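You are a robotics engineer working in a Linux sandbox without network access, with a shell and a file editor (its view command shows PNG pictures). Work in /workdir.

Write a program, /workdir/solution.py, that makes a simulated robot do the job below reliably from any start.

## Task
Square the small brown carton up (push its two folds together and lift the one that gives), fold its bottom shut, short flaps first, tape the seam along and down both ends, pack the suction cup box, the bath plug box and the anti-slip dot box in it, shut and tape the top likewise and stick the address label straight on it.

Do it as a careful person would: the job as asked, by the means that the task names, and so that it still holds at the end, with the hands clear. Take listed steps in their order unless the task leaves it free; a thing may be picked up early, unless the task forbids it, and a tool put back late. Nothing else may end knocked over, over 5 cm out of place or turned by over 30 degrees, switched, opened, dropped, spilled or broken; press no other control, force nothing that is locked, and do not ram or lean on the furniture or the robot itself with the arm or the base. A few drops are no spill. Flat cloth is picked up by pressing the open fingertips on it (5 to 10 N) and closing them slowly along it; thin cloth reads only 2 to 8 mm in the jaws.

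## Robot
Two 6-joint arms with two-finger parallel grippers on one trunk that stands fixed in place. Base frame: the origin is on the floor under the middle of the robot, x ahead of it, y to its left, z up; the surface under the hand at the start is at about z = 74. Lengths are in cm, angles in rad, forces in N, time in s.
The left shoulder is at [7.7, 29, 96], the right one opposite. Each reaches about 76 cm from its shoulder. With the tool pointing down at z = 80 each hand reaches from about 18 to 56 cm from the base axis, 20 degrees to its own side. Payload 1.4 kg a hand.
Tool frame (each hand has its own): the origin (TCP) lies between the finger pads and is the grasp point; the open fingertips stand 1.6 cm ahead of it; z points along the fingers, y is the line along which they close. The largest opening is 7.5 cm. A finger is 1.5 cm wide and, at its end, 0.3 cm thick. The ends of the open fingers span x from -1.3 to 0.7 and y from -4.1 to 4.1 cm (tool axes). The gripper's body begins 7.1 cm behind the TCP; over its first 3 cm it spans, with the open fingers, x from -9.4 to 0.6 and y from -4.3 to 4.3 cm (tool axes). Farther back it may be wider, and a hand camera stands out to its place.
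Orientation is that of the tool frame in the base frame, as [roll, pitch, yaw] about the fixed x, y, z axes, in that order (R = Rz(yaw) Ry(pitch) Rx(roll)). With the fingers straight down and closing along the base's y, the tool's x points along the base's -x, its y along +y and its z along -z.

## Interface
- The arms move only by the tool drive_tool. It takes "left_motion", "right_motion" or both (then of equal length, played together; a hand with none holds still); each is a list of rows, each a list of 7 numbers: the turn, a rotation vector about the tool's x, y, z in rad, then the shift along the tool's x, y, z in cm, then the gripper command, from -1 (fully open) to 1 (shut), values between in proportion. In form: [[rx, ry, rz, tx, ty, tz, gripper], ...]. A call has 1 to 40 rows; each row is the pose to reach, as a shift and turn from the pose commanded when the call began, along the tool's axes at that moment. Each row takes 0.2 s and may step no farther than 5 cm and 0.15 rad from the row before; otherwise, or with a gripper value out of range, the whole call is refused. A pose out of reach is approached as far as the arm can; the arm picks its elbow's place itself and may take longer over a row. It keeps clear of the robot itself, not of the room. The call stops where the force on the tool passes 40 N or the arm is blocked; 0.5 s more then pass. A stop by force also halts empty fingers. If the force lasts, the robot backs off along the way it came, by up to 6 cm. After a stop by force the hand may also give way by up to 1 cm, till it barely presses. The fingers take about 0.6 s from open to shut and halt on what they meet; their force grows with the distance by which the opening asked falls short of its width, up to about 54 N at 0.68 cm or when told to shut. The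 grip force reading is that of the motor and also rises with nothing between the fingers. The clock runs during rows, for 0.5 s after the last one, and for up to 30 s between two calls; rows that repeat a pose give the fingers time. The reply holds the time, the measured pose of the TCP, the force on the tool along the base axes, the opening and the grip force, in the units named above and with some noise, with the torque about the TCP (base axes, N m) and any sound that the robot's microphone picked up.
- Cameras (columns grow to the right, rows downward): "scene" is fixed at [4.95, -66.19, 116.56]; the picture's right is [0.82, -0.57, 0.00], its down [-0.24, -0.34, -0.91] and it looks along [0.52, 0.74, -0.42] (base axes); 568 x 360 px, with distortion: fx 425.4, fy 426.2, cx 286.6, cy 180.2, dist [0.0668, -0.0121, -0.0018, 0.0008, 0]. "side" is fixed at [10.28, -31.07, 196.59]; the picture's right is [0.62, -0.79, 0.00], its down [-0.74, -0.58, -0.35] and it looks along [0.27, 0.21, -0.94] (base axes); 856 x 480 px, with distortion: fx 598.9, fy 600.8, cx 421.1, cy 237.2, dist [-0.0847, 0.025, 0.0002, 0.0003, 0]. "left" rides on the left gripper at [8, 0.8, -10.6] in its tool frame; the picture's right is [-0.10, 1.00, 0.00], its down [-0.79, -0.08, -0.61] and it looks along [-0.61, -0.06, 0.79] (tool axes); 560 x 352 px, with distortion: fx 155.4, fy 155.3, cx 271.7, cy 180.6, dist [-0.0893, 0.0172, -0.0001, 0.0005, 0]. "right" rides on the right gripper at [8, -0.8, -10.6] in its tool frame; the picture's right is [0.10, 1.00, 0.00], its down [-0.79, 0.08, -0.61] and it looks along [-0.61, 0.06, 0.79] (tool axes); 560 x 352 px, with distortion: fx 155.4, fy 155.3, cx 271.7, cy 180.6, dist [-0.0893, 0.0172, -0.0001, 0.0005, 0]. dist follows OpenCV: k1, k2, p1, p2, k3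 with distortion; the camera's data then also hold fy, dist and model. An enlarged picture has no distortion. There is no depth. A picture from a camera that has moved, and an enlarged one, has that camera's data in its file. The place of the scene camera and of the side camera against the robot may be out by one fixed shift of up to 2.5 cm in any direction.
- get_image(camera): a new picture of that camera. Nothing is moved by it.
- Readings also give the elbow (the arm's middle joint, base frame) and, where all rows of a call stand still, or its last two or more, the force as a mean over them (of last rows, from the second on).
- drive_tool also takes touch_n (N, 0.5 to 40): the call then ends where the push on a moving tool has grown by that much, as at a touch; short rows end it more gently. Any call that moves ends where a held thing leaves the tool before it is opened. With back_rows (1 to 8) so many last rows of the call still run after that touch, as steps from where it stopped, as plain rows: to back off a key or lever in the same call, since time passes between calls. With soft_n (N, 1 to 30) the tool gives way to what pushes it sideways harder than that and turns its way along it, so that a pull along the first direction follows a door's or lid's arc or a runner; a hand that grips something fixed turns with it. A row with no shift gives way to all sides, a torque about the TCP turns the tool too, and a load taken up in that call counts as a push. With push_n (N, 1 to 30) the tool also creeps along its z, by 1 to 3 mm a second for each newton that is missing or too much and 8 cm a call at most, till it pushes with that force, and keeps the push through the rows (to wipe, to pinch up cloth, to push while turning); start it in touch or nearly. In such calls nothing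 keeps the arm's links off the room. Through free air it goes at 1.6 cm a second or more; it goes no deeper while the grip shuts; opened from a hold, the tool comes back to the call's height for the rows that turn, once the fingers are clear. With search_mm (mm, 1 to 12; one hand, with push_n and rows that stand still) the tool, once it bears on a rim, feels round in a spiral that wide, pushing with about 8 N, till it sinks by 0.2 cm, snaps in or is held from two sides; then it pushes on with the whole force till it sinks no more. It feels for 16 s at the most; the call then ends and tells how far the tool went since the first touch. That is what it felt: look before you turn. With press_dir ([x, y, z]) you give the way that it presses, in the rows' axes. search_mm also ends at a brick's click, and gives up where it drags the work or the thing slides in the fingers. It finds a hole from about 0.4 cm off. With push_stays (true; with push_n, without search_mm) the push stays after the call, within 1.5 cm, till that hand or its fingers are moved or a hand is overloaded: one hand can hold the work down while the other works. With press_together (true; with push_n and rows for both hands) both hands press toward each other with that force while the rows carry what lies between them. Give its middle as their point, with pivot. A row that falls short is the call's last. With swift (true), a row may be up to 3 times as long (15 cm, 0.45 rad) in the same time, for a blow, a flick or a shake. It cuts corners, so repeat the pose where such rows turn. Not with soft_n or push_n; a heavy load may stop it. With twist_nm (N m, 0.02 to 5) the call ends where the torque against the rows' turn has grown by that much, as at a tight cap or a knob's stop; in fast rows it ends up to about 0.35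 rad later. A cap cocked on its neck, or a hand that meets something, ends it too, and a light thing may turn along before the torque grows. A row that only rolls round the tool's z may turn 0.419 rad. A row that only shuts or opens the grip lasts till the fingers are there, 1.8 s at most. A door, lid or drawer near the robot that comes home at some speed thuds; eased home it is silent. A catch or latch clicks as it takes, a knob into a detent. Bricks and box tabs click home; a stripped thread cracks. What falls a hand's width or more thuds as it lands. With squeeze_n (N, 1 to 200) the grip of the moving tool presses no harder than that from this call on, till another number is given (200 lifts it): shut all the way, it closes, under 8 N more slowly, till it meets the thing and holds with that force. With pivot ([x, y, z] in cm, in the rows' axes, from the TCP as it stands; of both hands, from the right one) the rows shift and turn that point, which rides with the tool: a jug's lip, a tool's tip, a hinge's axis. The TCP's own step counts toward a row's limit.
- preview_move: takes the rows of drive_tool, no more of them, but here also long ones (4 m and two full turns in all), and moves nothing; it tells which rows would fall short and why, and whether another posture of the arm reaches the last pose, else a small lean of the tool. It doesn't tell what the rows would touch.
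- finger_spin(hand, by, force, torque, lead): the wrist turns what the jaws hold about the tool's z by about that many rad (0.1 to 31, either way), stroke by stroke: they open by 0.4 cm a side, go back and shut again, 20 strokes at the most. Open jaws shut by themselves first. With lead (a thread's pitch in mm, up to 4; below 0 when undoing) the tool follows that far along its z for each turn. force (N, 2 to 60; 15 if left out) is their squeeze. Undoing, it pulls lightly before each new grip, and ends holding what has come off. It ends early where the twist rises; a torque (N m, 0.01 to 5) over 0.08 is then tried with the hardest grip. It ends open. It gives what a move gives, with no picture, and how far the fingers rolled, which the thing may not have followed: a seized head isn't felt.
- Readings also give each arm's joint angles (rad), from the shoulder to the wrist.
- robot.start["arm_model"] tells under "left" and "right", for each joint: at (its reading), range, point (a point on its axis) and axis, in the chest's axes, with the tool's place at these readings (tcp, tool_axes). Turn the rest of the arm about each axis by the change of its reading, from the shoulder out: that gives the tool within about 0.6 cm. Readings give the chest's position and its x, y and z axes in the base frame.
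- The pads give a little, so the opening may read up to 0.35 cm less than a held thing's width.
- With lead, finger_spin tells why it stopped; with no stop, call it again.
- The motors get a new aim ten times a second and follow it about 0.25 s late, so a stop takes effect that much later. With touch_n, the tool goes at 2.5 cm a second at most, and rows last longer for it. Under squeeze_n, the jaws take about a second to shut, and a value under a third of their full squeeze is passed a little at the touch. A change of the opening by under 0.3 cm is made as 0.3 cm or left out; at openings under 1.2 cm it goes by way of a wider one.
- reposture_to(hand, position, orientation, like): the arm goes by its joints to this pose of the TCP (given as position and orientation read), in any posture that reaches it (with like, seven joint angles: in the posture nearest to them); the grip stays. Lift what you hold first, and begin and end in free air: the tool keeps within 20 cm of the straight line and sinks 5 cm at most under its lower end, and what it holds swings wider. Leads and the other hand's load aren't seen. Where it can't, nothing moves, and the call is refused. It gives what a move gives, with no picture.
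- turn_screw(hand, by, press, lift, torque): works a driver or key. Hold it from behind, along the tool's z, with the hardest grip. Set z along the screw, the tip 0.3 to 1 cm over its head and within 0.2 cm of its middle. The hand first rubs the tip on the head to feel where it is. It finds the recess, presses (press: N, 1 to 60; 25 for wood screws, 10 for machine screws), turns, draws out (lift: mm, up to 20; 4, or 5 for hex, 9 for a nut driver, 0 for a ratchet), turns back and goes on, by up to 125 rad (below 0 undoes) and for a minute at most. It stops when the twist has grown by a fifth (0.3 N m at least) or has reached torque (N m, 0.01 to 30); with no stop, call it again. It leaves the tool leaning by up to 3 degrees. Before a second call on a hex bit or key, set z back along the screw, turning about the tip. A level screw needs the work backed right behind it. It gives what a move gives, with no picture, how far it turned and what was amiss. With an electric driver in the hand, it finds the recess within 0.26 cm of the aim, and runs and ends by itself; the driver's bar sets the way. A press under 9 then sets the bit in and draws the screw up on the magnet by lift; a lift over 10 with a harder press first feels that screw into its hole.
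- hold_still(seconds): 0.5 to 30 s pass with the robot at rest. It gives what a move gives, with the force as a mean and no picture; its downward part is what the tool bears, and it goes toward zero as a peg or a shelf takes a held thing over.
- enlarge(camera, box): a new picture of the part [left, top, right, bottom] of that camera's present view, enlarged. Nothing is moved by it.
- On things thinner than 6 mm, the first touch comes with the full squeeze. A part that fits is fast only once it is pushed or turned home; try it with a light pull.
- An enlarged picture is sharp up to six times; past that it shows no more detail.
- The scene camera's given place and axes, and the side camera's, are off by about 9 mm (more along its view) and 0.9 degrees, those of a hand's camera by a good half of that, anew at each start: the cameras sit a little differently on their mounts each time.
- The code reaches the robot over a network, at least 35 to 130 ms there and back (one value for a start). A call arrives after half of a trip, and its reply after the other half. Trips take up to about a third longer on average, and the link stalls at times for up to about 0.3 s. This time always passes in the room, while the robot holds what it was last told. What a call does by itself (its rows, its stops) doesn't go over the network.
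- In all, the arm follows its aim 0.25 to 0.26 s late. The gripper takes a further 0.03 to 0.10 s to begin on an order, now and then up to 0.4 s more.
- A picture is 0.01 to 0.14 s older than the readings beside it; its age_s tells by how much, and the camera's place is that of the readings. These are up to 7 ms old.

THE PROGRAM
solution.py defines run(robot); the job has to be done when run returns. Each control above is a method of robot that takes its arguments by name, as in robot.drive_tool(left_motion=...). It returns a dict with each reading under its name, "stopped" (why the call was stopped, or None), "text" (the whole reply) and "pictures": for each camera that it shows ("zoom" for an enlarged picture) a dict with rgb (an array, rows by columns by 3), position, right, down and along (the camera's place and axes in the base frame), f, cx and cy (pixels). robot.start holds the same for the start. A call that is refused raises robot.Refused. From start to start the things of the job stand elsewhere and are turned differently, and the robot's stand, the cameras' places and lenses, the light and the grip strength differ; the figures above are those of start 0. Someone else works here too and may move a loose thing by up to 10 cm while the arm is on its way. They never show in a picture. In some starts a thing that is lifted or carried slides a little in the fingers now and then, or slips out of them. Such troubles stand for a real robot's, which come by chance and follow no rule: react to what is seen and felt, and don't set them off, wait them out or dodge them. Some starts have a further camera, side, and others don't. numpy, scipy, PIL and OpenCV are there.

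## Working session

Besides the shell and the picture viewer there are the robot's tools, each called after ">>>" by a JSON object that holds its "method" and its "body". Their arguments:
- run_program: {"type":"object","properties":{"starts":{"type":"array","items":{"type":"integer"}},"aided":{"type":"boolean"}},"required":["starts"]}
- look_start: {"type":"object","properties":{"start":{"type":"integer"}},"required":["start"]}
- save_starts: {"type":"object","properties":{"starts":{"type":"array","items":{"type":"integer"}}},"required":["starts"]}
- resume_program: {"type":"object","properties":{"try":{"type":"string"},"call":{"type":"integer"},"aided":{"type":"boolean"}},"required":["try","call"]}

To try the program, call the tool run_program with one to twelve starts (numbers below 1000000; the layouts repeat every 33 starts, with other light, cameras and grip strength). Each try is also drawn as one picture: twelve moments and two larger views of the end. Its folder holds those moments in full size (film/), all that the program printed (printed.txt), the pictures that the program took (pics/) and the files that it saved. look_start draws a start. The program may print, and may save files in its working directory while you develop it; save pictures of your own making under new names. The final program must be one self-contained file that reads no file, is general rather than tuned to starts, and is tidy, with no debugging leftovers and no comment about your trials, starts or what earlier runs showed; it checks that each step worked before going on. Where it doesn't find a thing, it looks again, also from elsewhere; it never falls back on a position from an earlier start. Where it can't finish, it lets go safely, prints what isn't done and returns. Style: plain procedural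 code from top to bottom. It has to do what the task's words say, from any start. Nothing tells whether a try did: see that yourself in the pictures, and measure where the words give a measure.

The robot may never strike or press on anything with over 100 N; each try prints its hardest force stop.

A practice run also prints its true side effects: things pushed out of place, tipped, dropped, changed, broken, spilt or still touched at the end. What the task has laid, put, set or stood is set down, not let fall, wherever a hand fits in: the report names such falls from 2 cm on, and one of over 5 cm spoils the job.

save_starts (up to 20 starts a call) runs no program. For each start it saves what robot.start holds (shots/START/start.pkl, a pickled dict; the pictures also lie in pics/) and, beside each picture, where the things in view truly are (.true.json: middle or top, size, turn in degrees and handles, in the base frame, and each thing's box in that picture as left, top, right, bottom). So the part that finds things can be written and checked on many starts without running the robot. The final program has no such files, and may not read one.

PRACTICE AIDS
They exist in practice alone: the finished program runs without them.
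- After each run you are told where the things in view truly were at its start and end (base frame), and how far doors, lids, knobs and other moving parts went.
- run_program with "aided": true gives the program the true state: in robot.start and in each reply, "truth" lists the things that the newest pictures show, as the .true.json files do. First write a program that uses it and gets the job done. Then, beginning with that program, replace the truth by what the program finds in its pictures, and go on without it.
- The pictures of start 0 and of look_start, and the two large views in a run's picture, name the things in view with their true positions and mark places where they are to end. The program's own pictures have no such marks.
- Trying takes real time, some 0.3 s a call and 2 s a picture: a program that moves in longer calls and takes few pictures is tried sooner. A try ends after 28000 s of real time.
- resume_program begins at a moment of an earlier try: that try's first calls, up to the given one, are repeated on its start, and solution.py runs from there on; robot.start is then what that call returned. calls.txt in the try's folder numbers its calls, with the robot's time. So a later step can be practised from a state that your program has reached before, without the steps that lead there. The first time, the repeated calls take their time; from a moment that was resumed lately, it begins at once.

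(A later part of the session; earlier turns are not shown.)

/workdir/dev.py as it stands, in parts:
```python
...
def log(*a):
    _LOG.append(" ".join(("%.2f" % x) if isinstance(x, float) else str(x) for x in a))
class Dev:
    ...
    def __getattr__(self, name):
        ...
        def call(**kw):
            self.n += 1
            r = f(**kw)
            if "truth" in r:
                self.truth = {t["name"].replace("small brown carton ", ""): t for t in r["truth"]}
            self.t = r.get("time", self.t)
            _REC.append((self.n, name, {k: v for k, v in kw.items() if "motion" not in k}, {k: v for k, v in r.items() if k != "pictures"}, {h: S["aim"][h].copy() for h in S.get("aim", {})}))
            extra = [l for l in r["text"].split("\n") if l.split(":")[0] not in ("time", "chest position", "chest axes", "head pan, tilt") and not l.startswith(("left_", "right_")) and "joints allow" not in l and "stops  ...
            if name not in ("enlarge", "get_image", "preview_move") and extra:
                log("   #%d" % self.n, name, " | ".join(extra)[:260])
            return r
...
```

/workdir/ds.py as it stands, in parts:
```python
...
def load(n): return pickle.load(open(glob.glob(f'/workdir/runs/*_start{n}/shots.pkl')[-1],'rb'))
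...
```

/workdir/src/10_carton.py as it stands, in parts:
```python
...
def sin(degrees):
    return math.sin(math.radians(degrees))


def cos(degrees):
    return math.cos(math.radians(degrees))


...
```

```bash
cd /workdir && sed -n 1,75p src/10_carton.py; grep -n "def flap_state" -A8 dev.py; cat > k67.py <<'E'
import pickle,numpy as np,sys,glob,re
for d in sys.argv[1:]:
    L=open(f'runs/{d}/log.txt').read().split('\n')
    i=[k for k,l in enumerate(L) if l.startswith('! short')][0]
    print(d,[l for l in L[:i] if l.startswith('! pinch')][-1],L[i], re.findall(r'\] \[ *[-0-9.]+ +([0-9.]+)',[l for l in L[:i] if 'see carton' in l and '-90.]' in l][-1])[0])
    n0=int(re.match(r'#(\d+)',[l for l in L[:i] if l.startswith('#')][-1]).group(1))
    R=pickle.load(open(f'runs/{d}/rec.pkl','rb')); out=[]
    for n,name,kw,r,aim in R:
        if n0-12<=n<=n0+24 and name=='drive_tool' and 'truth' in r:
            T={t['name'].replace('small brown carton ',''):t for t in r['truth']}
            g=lambda k:'%.0f'%T[k]['now'] if k in T else '?'
            out.append('%s(%s,%s|%.0f,%.0f)'%(g('left wall') if 'left wall' in T else g('right wall'),g('left bottom flap'),g('right bottom flap'),r['left_ft_force'][2],r['right_ft_force'][2]))
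    print('  ',' '.join(out))
E
python k67.py 089_start394 075_start280 073_start229 080_start318 073_start219 083_start341 084_start393 084_start372
```

```text
# ---------------------------------------------------------------- the things on the table
# A thing is a set of coloured blocks (pose, half sizes, colour) that depends on a few numbers, first of all x, y and turn.

TABLE = 74.0


def sin(degrees):
    return math.sin(math.radians(degrees))


def cos(degrees):
    return math.cos(math.radians(degrees))


def yaw_of(v):
    return math.degrees(math.atan2(v[1], v[0]))


def block(T, size, kind=""):
    return T, np.asarray(size, float) / 2, kind


def ring(T, inner, outer, height, kind):
    """A twelve-sided stand-in for a ring."""
    middle = frame(None, ((inner + 0.99 * outer) / 2, 0, 0))
    return [block(T @ frame(turn(UP, a)) @ middle, (0.99 * outer - inner, 0.53 * outer, height), kind) for a in range(0, 360, 30)]


def on_table(numbers, height=0.0):
    return frame(turn(UP, numbers[2]), (numbers[0], numbers[1], TABLE + height))


def add_thing(name, shape, numbers):
    S["things"][name] = dict(shape=shape, numbers=np.array(numbers, float))


def numbers_of(name):
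    return S["things"][name]["numbers"]


def parts_of(name, numbers=None):
    return S["things"][name]["shape"](numbers_of(name) if numbers is None else numbers)


GOODS = {"suction cup box": ("blue", (10, 5.2, 3.6)), "bath plug box": ("yellow", (7.5, 5.5, 3)), "anti-slip dot box": ("green", (13, 4.5, 2.6))}


def goods_shape(name):
    kind, size = GOODS[name]
    return lambda numbers: [block(on_table(numbers, size[2] / 2), size, kind)]


# The carton's frame: origin in the middle of the tube, z toward the end that is worked on next, x toward the long wall
# that is the far one when it stands. Its numbers: x, y, turn, the angle of its corners, those of the upper flaps and its tilt.

LONG, WIDE, HIGH, FLAP, CARD = 22.0, 15.0, 10.1, 7.6, 0.35
FAR, NEAR, LEFT, RIGHT = SIDES = range(4)
STANDING, LYING, UPSIDE_DOWN = 0, -90, -180
PLACE, THETA, FLAPS, LONG_FLAPS, SHORT_FLAPS, TILT = slice(3), 3, slice(4, 8), slice(4, 6), slice(6, 8), 8


def wall(side, theta):
    """Middle of a wall, its direction round the tube, its outward normal, half its length and half its height."""
    across, sign = vec(sin(theta), -cos(theta), 0), 1 if side in (FAR, LEFT) else -1
    if side in (FAR, NEAR):
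        normal = vec(sign, 0, 0)
        return sign * across * WIDE / 2 + normal * CARD / 2, vec(0, 1, 0), normal, LONG / 2, HIGH / 2
    normal = sign * vec(cos(theta), sin(theta), 0)
    return vec(0, sign * LONG / 2, 0) + normal * CARD / 2, across, normal, WIDE / 2, HIGH / 2 - CARD


def flap(side, theta, angle, end=1):
    """Middle of a flap's hinge, the hinge's direction, the flap's direction, its outward normal and half its width."""
    middle, along, normal, half, high = wall(side, theta)
    out = UP * end
220:def flap_state(robot, angle, lags, forces):
221-    if not robot.truth: return
222-    C, th, fl = true_carton(robot)
223-    log("  flap %d:" % angle, *["%.0f" % fl.get((s, 1), -99) for s in SIDES], "lag", np.round(lags, 1), "F", np.round(list(forces.values()), 1), *(() if C is None else ((C - carton()[0])[:2, 3].round(1),)))
224-def told(trouble):
225-    return trouble if isinstance(trouble, Failed) else traceback.format_exc()[-700:]
089_start394 ! pinch 4.7 left [0, 3.5, -30, 1] 15 [42. -8. 46.] ! short 1.00 (-3.5, -1, 12, 0, 0) (-3.5, -1, 12, 20, 5) 88.
   88(0,-0|2,0) 87(0,-0|-2,-1) 72(0,2|1,-1) 72(0,1|-0,0) 72(0,1|0,0) 72(0,1|-2,-0) 72(0,1|-0,-2) 72(0,1|-2,-2) 71(13,10|-0,1) 71(21,16|3,5) 77(27,22|1,1) 77(40,37|6,6) 84(61,55|7,4) 84(62,55|8,3) 86(75,66|10,3) 87(86,85|14,4) 87(89,112|20,5) 87(94,116|23,6) 87(94,116|24,4) 88(98,114|23,3) 89(99,137|28,4) 86(164,137|1,-0) 86(164,137|-0,-0) 86(164,137|0,-1) 86(162,137|-0,-1) 86(162,137|-1,-1)
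075_start280 ! pinch 3.8 left [0, 3.5, -30, 1] 45 [42. -8. 46.] ! short 1.00 (-3.5, -1, 12, 0, 0) (-3.5, -1, 12, 20, 5) 90.
   89(1,-0|1,-1) 88(1,-0|-1,0) 68(1,-0|4,-1) 70(1,-0|1,-1) 70(1,-0|1,0) 70(1,-0|4,-0) 70(1,-0|-1,-1) 70(1,-0|-1,-2) 69(12,11|0,0) 70(13,13|3,2) 69(21,25|3,1) 70(32,40|8,3) 81(56,60|9,-0) 81(58,60|10,4) 81(64,64|14,6) 81(64,66|16,7) 87(92,72|10,6) 88(118,96|4,3) 87(106,96|0,4) 87(114,104|4,8) 87(127,152|2,4) 79(169,166|4,0) 86(134,134|-1,0) 87(109,110|-1,-0)
073_start229 ! pinch 4.5 left [0, 3.5, -30, 1] 15 [42. -8. 46.] ! short 1.02 (-3.5, -1, 12, 0, 0) (-3.5, -1, 12, 20, 5) 89.
   89(0,-0|1,0) 88(0,-0|-2,0) 74(0,1|1,0) 74(0,1|1,-0) 74(0,1|0,0) 74(0,1|-1,0) 74(0,1|-1,-2) 74(0,1|-1,-1) 73(13,10|-0,0) 73(24,18|2,4) 76(40,33|4,7) 86(67,63|4,3) 86(66,63|2,1) 87(75,69|9,3) 88(100,90|4,4) 88(116,118|3,4) 87(132,143|2,3) 82(164,161|2,-0) 87(134,128|-0,-1) 87(107,107|-2,-0) 87(107,107|0,0)
080_start318 ! pinch 4.5 right [0, -3.5, -30, -1] 25 [ 42. -10.  52.] ! short 1.01 (-3.5, -1, 12, 0, 0) (-3.5, -1, 12, 20, 5) 88.
   81(0,-0|-2,0) 78(0,-0|-1,0) 71(0,-0|-1,11) 72(0,-0|0,-1) 72(0,-0|-0,0) 72(0,-0|1,-4) 72(?,-0|0,-2) 72(0,-0|-2,-2) 71(12,12|1,-0) 71(23,22|2,3) 75(38,37|4,6) 85(65,62|5,1) 85(65,61|1,2) 85(68,66|10,4) 88(107,93|4,4) 87(115,124|4,4) 87(125,134|3,3) 80(166,165|1,1) 80(166,166|3,1) 80(166,166|3,3) 87(130,130|-1,-1) 87(108,108|-1,1)
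073_start219 ! pinch 4.7 right [0, -3.5, -30, -1] 35 [ 42. -10.  52.] ! short 1.03 (-3.5, -1, 12, 0, 0) (-3.5, -1, 12, 20, 5) 88.
   85(-0,-0|0,-2) 85(-0,-0|0,0) 77(-0,-0|1,9) 76(0,-0|1,0) 76(0,-0|0,0) 76(0,-0|1,2) 76(0,-0|-0,2) 76(0,-0|-2,-1) 73(13,12|1,1) 73(22,23|3,2) 73(33,39|7,4) 84(61,65|7,5) 84(67,70|11,2) 88(110,93|3,4) 87(121,112|2,3) 87(124,133|2,5) 80(165,167|3,2) 87(128,128|-1,1) 87(106,107|-1,2) 87(106,107|-1,1) 87(106,107|-1,2)
083_start341 ! pinch 4.2 left [0, 3.5, -45, 1] 15 [ 40. -10.  46.] ! short 1.04 (-3.5, -1, 12, 0, 0) (-3.5, -1, 12, 20, 5) 87.
   88(-0,-0|3,-0) 87(-0,-0|-4,1) 74(-0,2|1,-0) 74(-0,1|-0,0) 74(-0,1|0,0) 74(-0,1|0,0) 74(-0,1|-0,-2) 74(-0,1|-1,-1) 73(13,10|-0,2) 73(23,20|3,5) 78(42,36|5,3) 86(69,65|6,2) 86(66,64|0,1) 87(75,69|6,4) 88(94,89|4,3) 88(112,113|4,3) 88(133,146|3,3) 80(165,167|1,2) 80(165,167|0,1) 87(131,131|0,-0) 87(109,109|-2,2) 87(109,109|1,1)
084_start393 ! pinch 5.3 left [0, 3.5, -30, 1] 15 [42. -8. 46.] ! short 0.99 (-3.5, -1, 12, 0, 0) (-3.5, -1, 12, 30, 10) 89.
   90(0,-0|2,0) 89(0,-0|-2,0) 82(0,-0|1,-1) 82(0,-0|1,0) 82(0,-0|1,-1) 82(?,-0|-4,0) 82(0,-0|-0,-2) 82(0,-0|0,-2) 80(15,11|-1,1) 80(29,21|1,1) 83(45,39|3,3) 86(63,62|3,2) 87(80,79|3,4) 88(97,96|4,4) 87(115,121|5,2) 87(131,136|3,2) 82(164,166|1,2) 82(164,166|2,2) 87(130,131|0,0) 87(107,108|-2,1) 87(107,108|-0,0)
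084_start372 ! pinch 3.9 left [0, 0, -30, 1] 15 [46. -2. 52.] ! short 0.45 (-3.5, -1, 12, 0, 0) (-3.5, -1, 0, 40, 15) 88.
   88(0,-0|2,-0) 87(0,-0|-1,-0) 85(0,-0|4,-2) 85(0,-0|0,-1) 85(0,-0|0,-1) 85(0,-0|-4,-1) 85(0,-0|-2,-1) 85(0,-0|-1,-2) 82(15,13|0,2) 82(28,16|1,2) 84(44,36|2,2) 87(64,63|3,3) 87(77,78|4,3) 88(88,96|5,2) 87(113,122|3,4) 87(135,136|2,3) 86(164,164|1,1) 86(164,164|-0,2) 86(164,165|2,4) 87(126,134|-1,0) 87(108,108|-1,-1)
```

```bash
cd /workdir && cat src/50_turn.py
```

```text
# ---------------------------------------------------------------- turning the carton
# A place is x, y and turn; places to choose from come with a liking each.

PROPPED = -126  # tilted so far, the carton leans on the left fingers by its own weight


def carried(C, theta, place, t):
    """The carton at the share t of its way from C to standing at a place."""
    lying = C[2, 2] < 0.5
    x, y = C[:2, 3] + (place[:2] - C[:2, 3]) * np.interp(t, (0.05, 0.75), (0, 1))
    yaw = np.interp(t, (0.1, 0.85), (wrap(yaw_of(C[:3, 1]) - 90), place[2]))
    hover = np.interp(t, (0, 0.15, 0.9, 1), (0, 1.8, 1.8, -0.2) if lying else (0, 0.4, 0.4, 0))
    return resting((x, y, yaw), np.interp(t, (0.05, 0.9), (LYING * lying, STANDING)), theta, hover)


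def carton_clearance(C, theta, others):
    """How far the carton's outline stays from other things."""
    corners = at(C, carton_corners(theta))
    points = np.vstack([np.linspace(corners[i], corners[j], 9) for i, j in EDGES])
    return distances(np.column_stack([points, np.zeros(len(points))]), others).min()


def flap_grip(C, theta, grip, bend, bent=True, back=0.0):
    """Tool pose that pinches a flap which is bent outward by `bend`, or is about to be; with their narrow side ahead the fingers go deeper."""
    side, along, slant, sign = grip
    hinge, axis, out, normal, _ = flap(side, theta, -bend)
    z = axis * sin(slant) - out * cos(slant)
    return C @ tool(hinge + axis * along + (out if bent else UP) * (5.8 - max(0, slant * sign) / 25) - z * back, z, cross(sign * normal, z))


def plan_pinch(C, theta, places):
    """The worth, hand, grip, bend and place of the best way to carry the carton by a flap to one of some places, or else toward them."""
    far, others, best, lying = fixtures(), fixtures("table"), (-9.0,), C[2, 2] < 0.5
    here = vec(*C[:2, 3], wrap(yaw_of(C[:3, 1]) - 90))
    halfway = [here + off for off in product((0, -5, 5), (0, -7, 7), (0, -20, 20)) if over_table(C[:3, 3] + (*off[:2], 0)) > 7]
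    halfway = [(place, -0.3 - np.linalg.norm((place - places[0][0]) / vec(1, 1, 4)) / 30) for place in halfway]
    near = {side: carton_blocks(np.eye(4), theta, without=side) for side in (FAR, NEAR)}
    stops = [(place, min(2.0, min(carton_clearance(B, theta, others) for B in frames) + 0.5), liking, frames) for place, liking in places + halfway
             for frames in [[carried(C, theta, place, t) for t in (1, 0.9, 0.7, 0.45, 0.25)]]]

    def spare(hand, B, grip, gap, *bending):
        return margin(hand, flap_grip(B, theta, grip, *bending), far, packed([(B @ T, half) for T, half, _ in near[grip[0]]]), gap, 0)

    for hand, *grip in product(HANDS, (FAR,) if lying else (FAR, NEAR), (0, -3.5, 3.5), (0, -15, 15, -30, 30, -45, 45), (1, -1)):
        for bend in (15, 25, 35, 45) if lying else (0,):
            worth = min(2.0, spare(hand, C, grip, 6.0, bend, False), spare(hand, C, grip, 6.0, bend, False, 4) + 0.5, spare(hand, C, grip, 0.4, bend))
            if worth > 0.6:
                break
        for place, clearance, liking, frames in stops:
            least, bonus = min(worth, clearance), liking - bend / 40 - (grip[2] / 55) ** 2 - max(0, grip[2] * grip[3]) / 60
            for B in frames:
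                if least >= 0.3 and least + bonus > best[0]:
                    least = min(least, spare(hand, B, grip, 0.4, 0))
            if least >= 0.3 and least + bonus > best[0]:
                best = least + bonus, hand, grip, bend, place
    return best


def pinch_room(C, places):
    """How well the carton could be carried on from C."""
    return plan_pinch(C, 90, [(place, 0) for place, _ in places[:6]])[0] + 1.2 if places else -9.0


def carry_by_flap(robot, places):
    """Take the carton by a flap and stand it at one of some places."""
    plan = plan_pinch(*carton(), places)
    if len(plan) == 1:
        raise Failed("no flap to carry the carton by is in reach")
    _, hand, grip, bend, place = plan
    log("! pinch %.1f" % plan[0], *plan[1:])  #DEV
    clear_away(robot, [bulk(carried(*carton(), place, t), carton()[1]) for t in (0.25, 0.45, 0.7, 1)])
    make_way(robot, hand, *[flap_grip(carried(*carton(), place, t), carton()[1], grip, 0) for t in (0.25, 0.7, 1)])
    travel(robot, hand, flap_grip(*carton(), grip, bend, False, 4), gap_command(6))
    confirm(robot, "carton")
    (C, theta), unmoved = carton(), numbers_of("carton").copy()
    move(robot, hand, flap_grip(C, theta, grip, bend, False))
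    drive(robot, {hand: line(S["aim"][hand], flap_grip(C, theta, grip, bend), least=5)}, {hand: SHUT})
    state(robot, "pinched", [hand])  #DEV
    if S["gap"][hand] > 0.12:
        poses = [flap_grip(carried(C, theta, place, t), theta, grip, bend * max(0, 1 - 4 * t)) for t in np.linspace(0.05, 1, 20)]
        move(robot, hand, *[bearing(hand, T, UP) for T in poses], cm=2, rad=0.1)
        state(robot, "set", [hand]); carton_state(robot)  #DEV
    set_grip(robot, hand, gap_command(2.0))
    set_grip(robot, hand, gap_command(6.0))
    numbers_of("carton")[[0, 1, 2, TILT]] = *place, STANDING
    look(robot, "carton", [unmoved], free=())
    withdraw(robot, hand)
    look(robot, "carton", [unmoved])


def slide_carton(robot, places):
    """Slide the standing carton between the fingertips of both hands toward one of some places; to turn it on the spot they push near its corners."""
    here, theta, far, plans = numbers_of("carton").copy(), carton()[1], fixtures(), []
    way = max(places, key=lambda pair: pair[1] - np.linalg.norm((pair[0] - here[PLACE]) / vec(1, 1, 3)) / 20)[0] - here[PLACE]
    way *= 30 / max(30, abs(way[2]))
    near = [packed(carton_shape(carton_but(PLACE, here[PLACE] + way * t))) for t in (0, 1)]
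    twist = np.sign(way[2]) * (np.hypot(*way[:2]) < min(2.5, abs(way[2]) / 3))

    def poke(hand, side, R, t, off=0.0, force=0.0):
        C, (middle, _, normal, half, _) = resting(here[PLACE] + way * t, STANDING, theta), wall(side, theta)
        T = tip_at(at(C, middle + normal * (0.5 + off) + cross(UP, normal) * twist * (half - 3)), R)
        return bearing(hand, T, -C[:3, :3] @ normal * force) if force else T

    def worth(hand, side, R):
        return min(1.5, *[margin(hand, poke(hand, side, R, t, off), far, near[t]) for t, off in product((0, 1), (0, 2.5))]) - R[2, 2]

    for who in [sides_for(*carton(), pair) for pair in ((FAR, NEAR), (LEFT, RIGHT))]:
        holds = [(hand, side, max(leanings(60), key=lambda R: worth(hand, side, R))) for hand, side in who.items()]
        plans.append((min(worth(*hold) + hold[2][2, 2] for hold in holds), holds))
    spare, holds = max(plans, key=lambda plan: plan[0])
    log("! slide %.1f" % spare, here[PLACE].round(), way.round(), [hold[1] for hold in holds])  #DEV
    if spare < 0:
        raise Failed("the carton's walls are out of reach")
    clear_away(robot, [bulk(resting(here[PLACE] + way * t, STANDING, theta), theta) for t in (0.5, 1)])
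    travel_both(robot, {hold[0]: poke(*hold, 0, 2.5) for hold in holds}, dict.fromkeys(HANDS, SHUT))
    confirm(robot, "carton")
    keys = [(0, 0, 0)] + [(t, 0, 2 if twist else 5) for t in np.linspace(0, 1, 9)] + [(1, 0, 0), (1, 2.5, 0)]
    move_both(robot, *[[poke(*hold, *key) for key in keys] for hold in holds], cm=1.0)
    numbers_of("carton")[PLACE] = here[PLACE] + way
    look(robot, "carton", [here])


def toppled(place, t):
    """The carton at the share t of its way from upside down to propped at a place; at 2 it lies."""
    numbers = numbers_of("carton")
    return resting(numbers[PLACE] + (place - numbers[PLACE]) * min(1.0, 2 * t), np.interp(t, (0.4, 1, 2), (UPSIDE_DOWN, PROPPED, LYING)), numbers[THETA])


def wall_touch(hand, hold, place, t, off=0.0):
    """The shut fingers in the middle of a hand's long wall, and the way to push."""
    C, sign = toppled(place, t), -1 if hand == "left" else 1
    swing, lean = np.add(hold[1], np.subtract(hold[2], hold[1]) * min(1.0, 2 * t))
    level = sign * cross(C[:3, 1], UP) * cos(swing) - C[:3, 1] * sin(swing)
    return tool(at(C, (sign * (WIDE / 2 + CARD + 0.3 + off), 0, 0)), level * cos(lean) - UP * sin(lean), hold[0] * cross(level, UP), TIP), -sign * C[:3, 0]


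def letting_down(hold, place):
    """The left hand's poses as it lowers the carton's edge and slides out from under it."""
    T, push = wall_touch("left", hold, place, 1)
    low = shifted(T, UP * (TABLE + 1.0 - at(T, TIP)[2]))
    return low, shifted(low, -unit(push * vec(1, 1, 0)) * 7)


def plan_toppling(places, next_places):
    """The worth, holds and place of the best way to lay the carton down between both hands, from where it can go on to the next places."""
    theta, far, others, best = carton()[1], fixtures(), fixtures("table"), (-9.0,)
    for place, liking in sorted(places, key=lambda pair: -pair[1]):
        worth, holds = min(1.5, min(carton_clearance(toppled(place, t), theta, others) for t in (0.25, 0.5, 1, 2))), {}
        if worth + liking <= best[0] or worth <= 0:
            continue
        near = {t: packed(carton_blocks(toppled(place, t), theta)) for t in (0, 0.25, 0.5, 1)}
        for hand in HANDS:
            def spare(hold, *stops):
                return min(margin(hand, wall_touch(hand, hold, place, t, off)[0], far, near[t], 0.0, FINGERS) for t, off in stops)

            options = [(-9.0, None)]
            for sign in (1, -1) if worth > 0 and worth + liking > best[0] else ():
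                firsts = sorted((min(2.0, spare((sign, aim, aim), (0, 3), (0, 0))) - abs(aim[0]) / 200, aim) for aim in product(range(-60, 61, 20), (15, 30, 45, 60)))
                for last in product((0, 20, -20, 40), (35, 42) if hand == "left" else (30, 45, 60)):
                    least = spare((sign, last, last), (0.5, 0), (1, 0), (1, 3 * (hand == "right")))
                    if hand == "left":
                        least = min([least] + [margin(hand, T, far) + 0.8 for T in letting_down((sign, last, last), place)])
                    options += [(min(start, least, spare((sign, first, last), (0.25, 0))) - abs(last[0]) / 100, (sign, first, last)) for start, first in firsts[-3:] if least > 0]
            worth, holds[hand] = min(worth, max(options)[0]), max(options)[1]
        for turn_off in (0, 8):
            if worth > 0 and worth + liking > best[0]:
                worth = min(worth, pinch_room(toppled(place + (0, 0, turn_off), 2), next_places) + 0.5)
        if worth > 0 and worth + liking > best[0]:
            best = worth + liking, holds, place
    return best


def topple_carton(robot, next_places):
    """Tip the carton over between both hands and let it down on the left fingers, so that it lies on a long wall."""
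    here = numbers_of("carton")[PLACE]
    places = [vec(here[0] + x, here[1] + y, yaw) for x, y, yaw in product(range(-9, 7, 3), range(-10, 16, 5), range(15, 91, 15))]
    plan = plan_toppling([(place, -abs(place[2] - 55) / 70 - np.hypot(*(place - here)[:2]) / 25) for place in places if over_table(place) > 9], next_places)
    if len(plan) == 1:
        raise Failed("no way to turn the carton over is in reach")
    _, holds, place = plan
    log("! topple %.1f" % plan[0], *holds.values(), place.round())  #DEV

    def guide(steps, **options):
        touches = {hand: [(wall_touch(hand, holds[hand], place, t), force) for t, force in steps] for hand in HANDS}
        move_both(robot, *[[bearing(hand, T, push * force) for (T, push), force in touches[hand]] for hand in HANDS], **options)
        carton_state(robot, "guide %.2f" % steps[-1][0])  #DEV

    clear_away(robot, [bulk(toppled(place, t), carton()[1]) for t in (0.25, 0.5, 1, 2)] + [cube for T in letting_down(holds["left"], place) for cube in cubes(balls("left", T))])
    travel_both(robot, {hand: wall_touch(hand, holds[hand], place, 0, 3)[0] for hand in HANDS}, dict.fromkeys(HANDS, SHUT))
    confirm(robot, "carton")
    guide([(0, 0), (0, 5)], cm=1)
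    guide([(t, 5) for t in np.linspace(0.05, 0.5, 10)], cm=1.5, rad=0.08)
    guide([(t, 5) for t in np.linspace(0.55, 1, 10)] + [(1, 0)], cm=1.2, rad=0.08)
    move(robot, "right", wall_touch("right", holds["right"], place, 1, 4)[0])
    move(robot, "left", *letting_down(holds["left"], place), cm=0.7)
    numbers_of("carton")[[0, 1, 2, TILT]] = *place, LYING
    look(robot, "carton", [carton_but(TILT, UPSIDE_DOWN)])
```

```bash
cd /workdir && cat > k68.py <<'E'
import sys,glob,re,numpy as np
rows=[]
for g in sys.argv[1].split(','):
  for f in sorted(glob.glob(f'runs/{g}_*/log.txt')):
    L=open(f).read().split('\n')
    for i,l in enumerate(L):
        if l.startswith('! short'):
            step=[x for x in L[:i] if x.startswith('! ====')][-1].split()[2]
            sc=[x for x in L[:i] if 'see carton' in x][-1]
            yaw=float(re.findall(r'\] \[ *([-0-9.]+)',sc)[0]); ax=np.array([-np.sin(np.radians(yaw)),np.cos(np.radians(yaw))])
            d={};F=0;ang={};lag=0
            for x in L[i+1:]:
                if x.startswith('!'): break
                m=re.match(r'  flap (\d+): (\S+) (\S+) (\S+) (\S+) lag \[(.*?)\] F \[(.*?)\] \[(.*?)\]',x)
                if m:
                    a=int(m.group(1)); d[a]=np.array(m.group(8).split(),float)@ax; F=max(F,*map(float,m.group(7).split())); ang[a]=(m.group(4),m.group(5))
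                    if a>75: lag=max(lag,*map(float,m.group(6).split()))
            rows.append((abs(d.get(75,9)),f.split('/')[1],step,[round(d.get(a,np.nan),1) for a in (15,30,45,60,75,90,130)],ang.get(15),ang.get(30),F,lag,l[8:]))
print(len(rows),'abs drift at 75 pct',np.percentile([r[0] for r in rows],[50,75,90,95]).round(1),'mean',np.nanmean([r[3][4] for r in rows if r[2]=='2']).round(2),np.nanmean([r[3][4] for r in rows if r[2]!='2']).round(2))
print('F pct',np.percentile([r[6] for r in rows],[50,75,90,95,100]),'lag',np.percentile([r[7] for r in rows],[50,75,90,95,100]))
for r in sorted(rows,key=lambda r:-r[0])[:int(sys.argv[2])]: print(r[1],r[2],*[float(x) for x in r[3]],'|',*(r[4] or ()),'|',*(r[5] or ()),'F',r[6],'lag',r[7],r[8])
E
python k68.py '06[5-9],07?,08?' 18; grep -n "def bearing" -A22 src/00_base.py; grep -n "def withdraw" -A32 src/20_clear.py
```

```text
137 abs drift at 75 pct [0.6 0.9 1.3 2. ] mean 0.81 0.22
F pct [ 6.5  7.1  8.   8.7 16. ] lag [0.6  0.8  0.9  1.12 4.9 ]
089_start394 2 nan nan nan nan nan nan nan | | F 0 lag 0 1.26 (-3.5, -1, 12, 0, 0) (-3.5, -1, 0, 20, 0)
089_start394 2 nan nan nan nan nan nan nan | | F 0 lag 0 1.23 (-3.5, -1, 12, 0, 0) (-3.5, -1, 0, 20, 0)
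089_start394 2 nan nan nan nan nan nan nan | | F 0 lag 0 1.23 (-3.5, -1, 12, 0, 0) (-3.5, -1, 0, 20, 0)
089_start394 2 nan nan nan nan nan nan nan | | F 0 lag 0 1.24 (-3.5, -1, 12, 0, 0) (-3.5, -1, 0, 20, 0)
089_start394 2 nan nan nan nan nan nan nan | | F 0 lag 0 1.23 (-3.5, -1, 12, 0, 0) (-3.5, -1, 0, 20, 0)
075_start280 2 0.1 0.0 0.0 1.4 2.4 2.3 2.2 | 13 13 | 21 25 F 13.5 lag 1.2 1.00 (-3.5, -1, 12, 0, 0) (-3.5, -1, 12, 20, 5)
089_start394 2 0.1 0.8 0.9 1.8 2.0 2.2 2.2 | 13 10 | 27 22 F 14.9 lag 2.7 1.00 (-3.5, -1, 12, 0, 0) (-3.5, -1, 12, 20, 5)
073_start229 2 0.1 0.2 0.6 1.9 2.0 2.0 2.0 | 13 10 | 24 18 F 8.3 lag 0.5 1.02 (-3.5, -1, 12, 0, 0) (-3.5, -1, 12, 20, 5)
083_start341 2 0.1 0.1 0.8 1.8 1.8 1.9 1.9 | 13 10 | 23 20 F 7.8 lag 0.7 1.04 (-3.5, -1, 12, 0, 0) (-3.5, -1, 12, 20, 5)
080_start318 2 -0.2 -0.2 0.4 1.7 1.7 2.0 1.9 | 12 12 | 23 22 F 7.6 lag 0.5 1.01 (-3.5, -1, 12, 0, 0) (-3.5, -1, 12, 20, 5)
073_start212 2 0.6 0.6 1.0 1.3 1.6 1.7 1.7 | 17 13 | 31 27 F 7.7 lag 0.7 1.18 (-3.5, -1, 12, 0, 0) (-3.5, -1, 12, 20, 0)
070_start146 2 0.1 0.1 0.5 1.0 1.5 1.5 1.4 | 13 11 | 27 24 F 8.5 lag 0 1.18 (-3.5, -1, 12, 0, 0) (-3.5, -1, 12, 20, 0)
073_start219 2 -0.1 -0.1 -0.1 1.4 1.4 1.9 1.6 | 13 12 | 22 23 F 8.7 lag 1.0 1.03 (-3.5, -1, 12, 0, 0) (-3.5, -1, 12, 20, 5)
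074_start245 2 0.6 0.6 0.8 1.2 1.3 1.5 1.4 | 18 14 | 31 25 F 6.5 lag 0.6 1.21 (-3.5, -1, 12, 0, 0) (-3.5, -1, 0, 10, 0)
080_start326 2 -0.0 0.0 0.3 0.5 1.3 1.4 1.4 | 14 12 | 24 24 F 7.3 lag 1.1 0.97 (-3.5, -1, 12, 0, 0) (-3.5, -1, 12, 30, 10)
080_start311 2 0.3 0.4 0.7 1.1 1.3 1.4 1.3 | 19 13 | 30 22 F 6.9 lag 0.5 1.30 (-3.5, -1, 12, 0, 0) (-3.5, -1, 0, 20, 0)
084_start377 2 0.5 0.6 0.9 1.1 1.2 1.3 1.3 | 18 13 | 34 25 F 6.3 lag 0.6 1.18 (-3.5, -1, 12, 0, 0) (-3.5, -1, 12, 20, 0)
073_start209 2 0.1 0.1 0.5 1.0 1.2 1.3 1.3 | 15 12 | 28 22 F 6.8 lag 1.3 0.97 (-3.5, -1, 12, 0, 0) (-3.5, -1, 12, 30, 10)
171:def bearing(hand, T, force, point=TIP, torque=(0, 0, 0)):
172-    """The pose to command so that the soft arm stands at T while its `point` pushes with `force` (N)."""
173-    q, load = joints(hand, T), np.zeros(6)
174-    if q is None:
175-        return T
176-    for i in range(6):
177-        U = arm_chain(hand, q + 1e-4 * np.eye(6)[i])[0]
178-        spin = U[:3, :3] @ T[:3, :3].T
179-        load[i] = (at(U, point) - at(T, point)) @ force / 1e-2 + vec(spin[2, 1], spin[0, 2], spin[1, 0]) @ torque / 1e-4
180-    return arm_chain(hand, np.clip(q + load / STIFFNESS, JOINT_LOW + 0.01, JOINT_HIGH - 0.01))[0]
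181-
182-
183-def note(reply):
184-    """Keep the readings of a reply."""
185-    for hand in HANDS:
186-        if hand + "_position" in reply:
187-            R = Rotation.from_euler("xyz", reply[hand + "_orientation"]).as_matrix()
188-            S["read"][hand] = frame(R, reply[hand + "_position"])
189-            q = joints(hand, S["read"][hand], AS_READ)
190-            S["pose"][hand] = S["read"][hand] if q is None else arm_chain(hand, q)[0]
191-            S["force"][hand] = np.array(reply[hand + "_ft_force"], float)
192-            S["gap"][hand] = float(reply[hand + "_finger_gap"])
193-    S["heard"] += re.findall(r"\w+", " ".join(re.findall("heard: (.*)", reply.get("text", ""))))
156:def withdraw(robot, hand):
157-    """Take a hand a short way off from what it is near, with its fingers as they are."""
158-    blocks, partner, gap = room(), standing(other(hand)), S["gap"][hand]
159-    start = within_limits(reached(hand, S["pose"][hand]))
160-    steps = np.random.default_rng(0).normal(0, 1, (1000, 6)) * np.linspace(0, 0.3, 1000)[:, None] * vec(0.5, 0.7, 1, 1, 0.6, 0.3)
161-
162-    def worth(q):
163-        B = balls_at(hand, q, gap, S["load"].get(hand))
164-        return min(3.0, spare_room(B, blocks, partner).min()) + B[0, 2] / 20 - np.abs((q - start) * vec(3, 2, 1.5, 1, 1.5, 1)).sum() / 2
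165-
166-    goal = next((q for q in sorted(within_limits(start + steps), key=worth, reverse=True) if free_way(hand, start, q, [start], gap, blocks, 1.5)), start)
167-    relaxed = S["aim"][hand] if hand in S["held"] else S["pose"][hand]
168-    drive(robot, {hand: line(S["aim"][hand], relaxed) + joint_path(hand, relaxed, arm_chain(hand, goal)[0], 2.0, 0.1)})
169-
170-
171-def travel(robot, hand, goal, grip=None):
172-    """Take a hand to a pose through free air."""
173-    gap = S["gap"][hand] if grip is None else max(S["gap"][hand], (1 - grip) * 3.75)
174-    for wanted in (2.5, 0.8, 0.7):
175-        if wanted < 0.8:
176-            withdraw(robot, hand)
177-        way = route(hand, S["aim"][hand], goal, gap, room(), wanted)
178-        if way:
179-            poses = [S["aim"][hand]] + [arm_chain(hand, q)[0] for q in way[1:]]
180-            renew_command(robot, hand)
181-            reply = drive(robot, {hand: [T for A, B in zip(poses, poses[1:]) for T in joint_path(hand, A, B)]}, None if grip is None else {hand: grip})
182-            if apart(S["aim"][hand], poses[-1])[0] < 3.5:
183-                return
184-            if reply["stopped"]:
185-                raise Failed("the %s hand was stopped on its way" % hand)
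186-    raise Failed("the %s hand finds no free way" % hand)
187-
188-
```

```bash
cd /workdir && sed -n 194,352p src/00_base.py; grep -n "def restore_state" -A10 dev.py; awk '$2>820 && $2<870' runs/088_start394/calls.txt | tr '\n' ';' | sed 's/drive_tool/D/g; s/get_image/I/g; s/ s / /g'
```

```text
    return reply


def skew_for(hand, offsets, shift):
    """The skew for joint offsets in degrees; with no further shift the readings hold straight ahead of the shoulder."""
    work = tool((30, ARM_BASE[hand][1], 99), -UP, (-1, 0, 0))
    skew = np.r_[np.radians(offsets), 0, 0, 0]
    skew[6:] = work[:3, 3] - arm_chain(hand, joints(hand, work, AS_READ), skew)[0][:3, 3] + shift
    return skew


def set_skew(hand, skew):
    for kept in (S["pose"], S["aim"]):
        kept[hand] = arm_chain(hand, reached(hand, kept[hand]), skew)[0]
    S["skew"][hand] = skew


def gap_command(cm):
    return 1.0 - 2.0 * min(max(cm, 0.0), 7.5) / 7.5


def line(A, B, cm=2.5, rad=0.11, least=1):
    """Poses from A (left out) to B in even steps."""
    d, a = apart(A, B)
    n = max(least, math.ceil(d / cm - 1e-6), math.ceil(a / rad - 1e-6))
    return [blend(A, B, (i + 1) / n) for i in range(n)]


def through(start, poses, cm=2.5, rad=0.11):
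    path = []
    for T in poses:
        path += line(path[-1] if path else start, T, cm, rad)
    return path


def ahead_of_friction(hand, path):
    """The poses to command for a path: each joint is led by as much as its friction makes it trail."""
    sent, last = [], joints(hand, S["aim"][hand])
    for T in path:
        q = joints(hand, T)
        if q is not None and last is not None:
            S["lead"][hand] = np.clip(S["lead"][hand] + 4 * (q - last) / JOINT_PLAY, -1, 1)
            T = arm_chain(hand, np.clip(q + S["lead"][hand] * S["play"][hand], JOINT_LOW + 0.005, JOINT_HIGH - 0.005), AS_READ)[0]
        sent.append(T)
        last = q
    return sent


def send(robot, rows, **options):
    """Command some poses in one call. A stop drops the commands of both hands, so a hand that was to hold still is given its own again."""
    before, motions = dict(S["read"]), {}
    for hand in rows:
        steps = [inv(S["sent"][hand]) @ T for T in rows[hand]]
        motions[hand + "_motion"] = [[float(v) for v in (*rotvec(D[:3, :3]), *D[:3, 3], S["grip"][hand])] for D in steps]
    reply = note(robot.drive_tool(**motions, **options))
    reply = dict(reply, cut_short=bool(reply["stopped"]) or "out of reach" in reply["text"])
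    for hand in HANDS:
        S["astray"][hand] |= reply["cut_short"]
        if hand in rows:
            S["sent"][hand] = S["read"][hand] if reply["cut_short"] else rows[hand][-1]
    if reply["stopped"] and len(rows) == 1:
        wanted = dict(S["sent"])
        S["sent"].update({hand: before[hand] for hand in HANDS if hand not in rows})
        count = max(len(line(S["sent"][hand], wanted[hand], 1.0, 0.05)) for hand in HANDS)
        if count > 1:
            send(robot, {hand: line(S["sent"][hand], wanted[hand], least=count) for hand in HANDS})
    return reply


def drive(robot, paths, grips=None, **options):
    """Play lists of tool poses, one a row, given in the base frame for one hand or both."""
    S["grip"].update(grips or {})
    S["views"].clear()
    count = max(len(p) for p in paths.values())
    rows = {hand: [] for hand in paths}
    for poses in zip(*[ahead_of_friction(hand, path + path[-1:] * (count - len(path))) for hand, path in paths.items()]):
        steps = {hand: ((rows[hand] or [S["sent"][hand]])[-1], T, 4.9, 0.148) for hand, T in zip(paths, poses)}
        parts = max(len(line(*step)) for step in steps.values())
        rows = {hand: rows[hand] + line(*steps[hand], parts) for hand in paths}
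    while any(rows.values()):
        reply = send(robot, {hand: rows[hand][:40] for hand in paths}, **options)
        for hand in paths:
            S["aim"][hand] = S["pose"][hand].copy() if reply["cut_short"] else paths[hand][-1]
            S["lead"][hand] *= not reply["cut_short"]
        slipped = re.search(r"row (\d+) \((\w+) hand\): the held thing left", reply["text"])
        if slipped and slipped[2] in S["held"]:
            raise Failed("the %s slipped from the fingers" % S["held"][slipped[2]]["name"])
        if slipped:
            rows = {hand: rows[hand][int(slipped[1]):] or rows[hand][-1:] for hand in paths}
            parts = max(len(line(S["sent"][hand], rows[hand][0], 2.0, 0.1)) for hand in paths)
            rows = {hand: line(S["sent"][hand], rows[hand][0], 2.0, 0.1, parts) + rows[hand][1:] for hand in paths}
        else:
            rows = {hand: [] if reply["cut_short"] else rows[hand][40:] for hand in paths}
    return reply


def renew_command(robot, hand):
    """After a stop a hand's command is known only roughly; give it anew in the base frame."""
    if S["astray"][hand]:
        T, S["astray"][hand] = S["sent"][hand], False
        try:
            note(robot.reposture_to(hand=hand, position=T[:3, 3].tolist(), orientation=Rotation.from_matrix(T[:3, :3]).as_euler("xyz").tolist()))
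        except robot.Refused:
            log("! renew refused")  #DEV
            S["astray"][hand] = True


def move(robot, hand, *poses, cm=2.5, rad=0.11, grip=None, **options):
    path = through(S["aim"][hand], poses, cm, rad)
    return drive(robot, {hand: path}, None if grip is None else {hand: grip}, **options)


def move_both(robot, left, right, cm=2.5, rad=0.11, **options):
    """Take both hands through their lists of poses in step."""
    paths = {hand: [S["aim"][hand]] for hand in HANDS}
    for goals in zip(left, right):
        count = max(len(line(paths[hand][-1], T, cm, rad)) for hand, T in zip(HANDS, goals))
        for hand, T in zip(HANDS, goals):
            paths[hand] += line(paths[hand][-1], T, cm, rad, count)
    return drive(robot, {hand: path[1:] for hand, path in paths.items()}, **options)


def settle(robot, hand, T, within=0.2):
    """Bring a hand to a pose nearby, and make up for what its readings say it falls short."""
    aim = T
    for _ in range(3):
        move(robot, hand, aim, cm=1.5)
        miss = T[:3, 3] - S["pose"][hand][:3, 3]
        if np.abs(miss).max() < within:
            break
        aim = shifted(aim, np.clip(0.7 * miss, -0.5, 0.5))


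def set_grip(robot, hand, value, rows=3, **options):
    return drive(robot, {hand: [S["aim"][hand]] * rows}, {hand: value}, **options)


def wait(robot, seconds):
    note(robot.hold_still(seconds=seconds))


def joint_path(hand, A, B, cm=4.0, rad=0.14):
    """Poses from A to B along a straight line in joint space."""
    a, b = reached(hand, A), reached(hand, B)
    n = 1
    while True:
        path = [arm_chain(hand, a + (b - a) * (i + 1) / n)[0] for i in range(n)]
        steps = np.array([apart(P, Q) for P, Q in zip([A] + path, path)])
        worst = max(steps[:, 0].max() / cm, steps[:, 1].max() / rad)
        if worst <= 1:
            return path
        n = max(n + 1, int(n * worst))


def begin(robot):
    S.clear()
    S.update(read={}, pose={}, force={}, gap={}, load={}, held={}, things={}, homes={}, stuck=set(), cameras={}, views={}, heard=[], grip=dict.fromkeys(HANDS, OPEN), skew=dict.fromkeys(HANDS, AS_READ))
    note(robot.start)
    S.update(aim=dict(S["pose"]), sent=dict(S["read"]), astray=dict.fromkeys(HANDS, False), lead={hand: np.zeros(6) for hand in HANDS}, play=dict.fromkeys(HANDS, JOINT_PLAY))
199:def restore_state(old):
200-    S.clear(); S["first corner"] = None; S.update(homes={"gun": old["gun's place"]} if "gun's place" in old else {}, stuck=set(), heard=[], astray=dict.fromkeys(HANDS, False)); S.update(old)
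201-    for k, t in list(S["things"].items()) + [(t["name"], t) for t in S["held"].values()]:
202-        t["shape"] = goods_shape(k) if k in GOODS else globals().get(t["shape"])
203-_PICS = []
204-def keep_look(robot, name, views, before=None, found=()):
205-    for k in ([name] if name != "survey" else ("carton", "gun", "feeder", *GOODS)):
206-        t = S["things"][k]; n = len(_LOG); true = true_place(robot, k) if robot.truth else None
207-        if k == "carton" and true is not None: del _LOG[n:]
208-        d = None if true is None else t["numbers"] - true
209-        if d is not None: d[2] = wrap(d[2], 180)
436 820.1 D;437 821.5 D;438 821.7 I;439 821.9 I;440 822.0 I;441 822.3 I;442 829.2 D;443 829.4 I;444 829.6 I;445 829.8 I;446 830.0 I;447 837.3 D;448 839.4 D;449 839.6 I;450 839.8 I;451 840.0 I;452 840.2 I;453 844.0 D;454 845.1 D;455 846.0 D;456 846.9 D;457 848.2 D;458 849.2 D;459 850.1 D;460 851.0 D;461 852.3 D;462 853.3 D;463 854.2 D;464 855.0 D;465 860.8 D;466 863.9 D;467 868.7 D;
```

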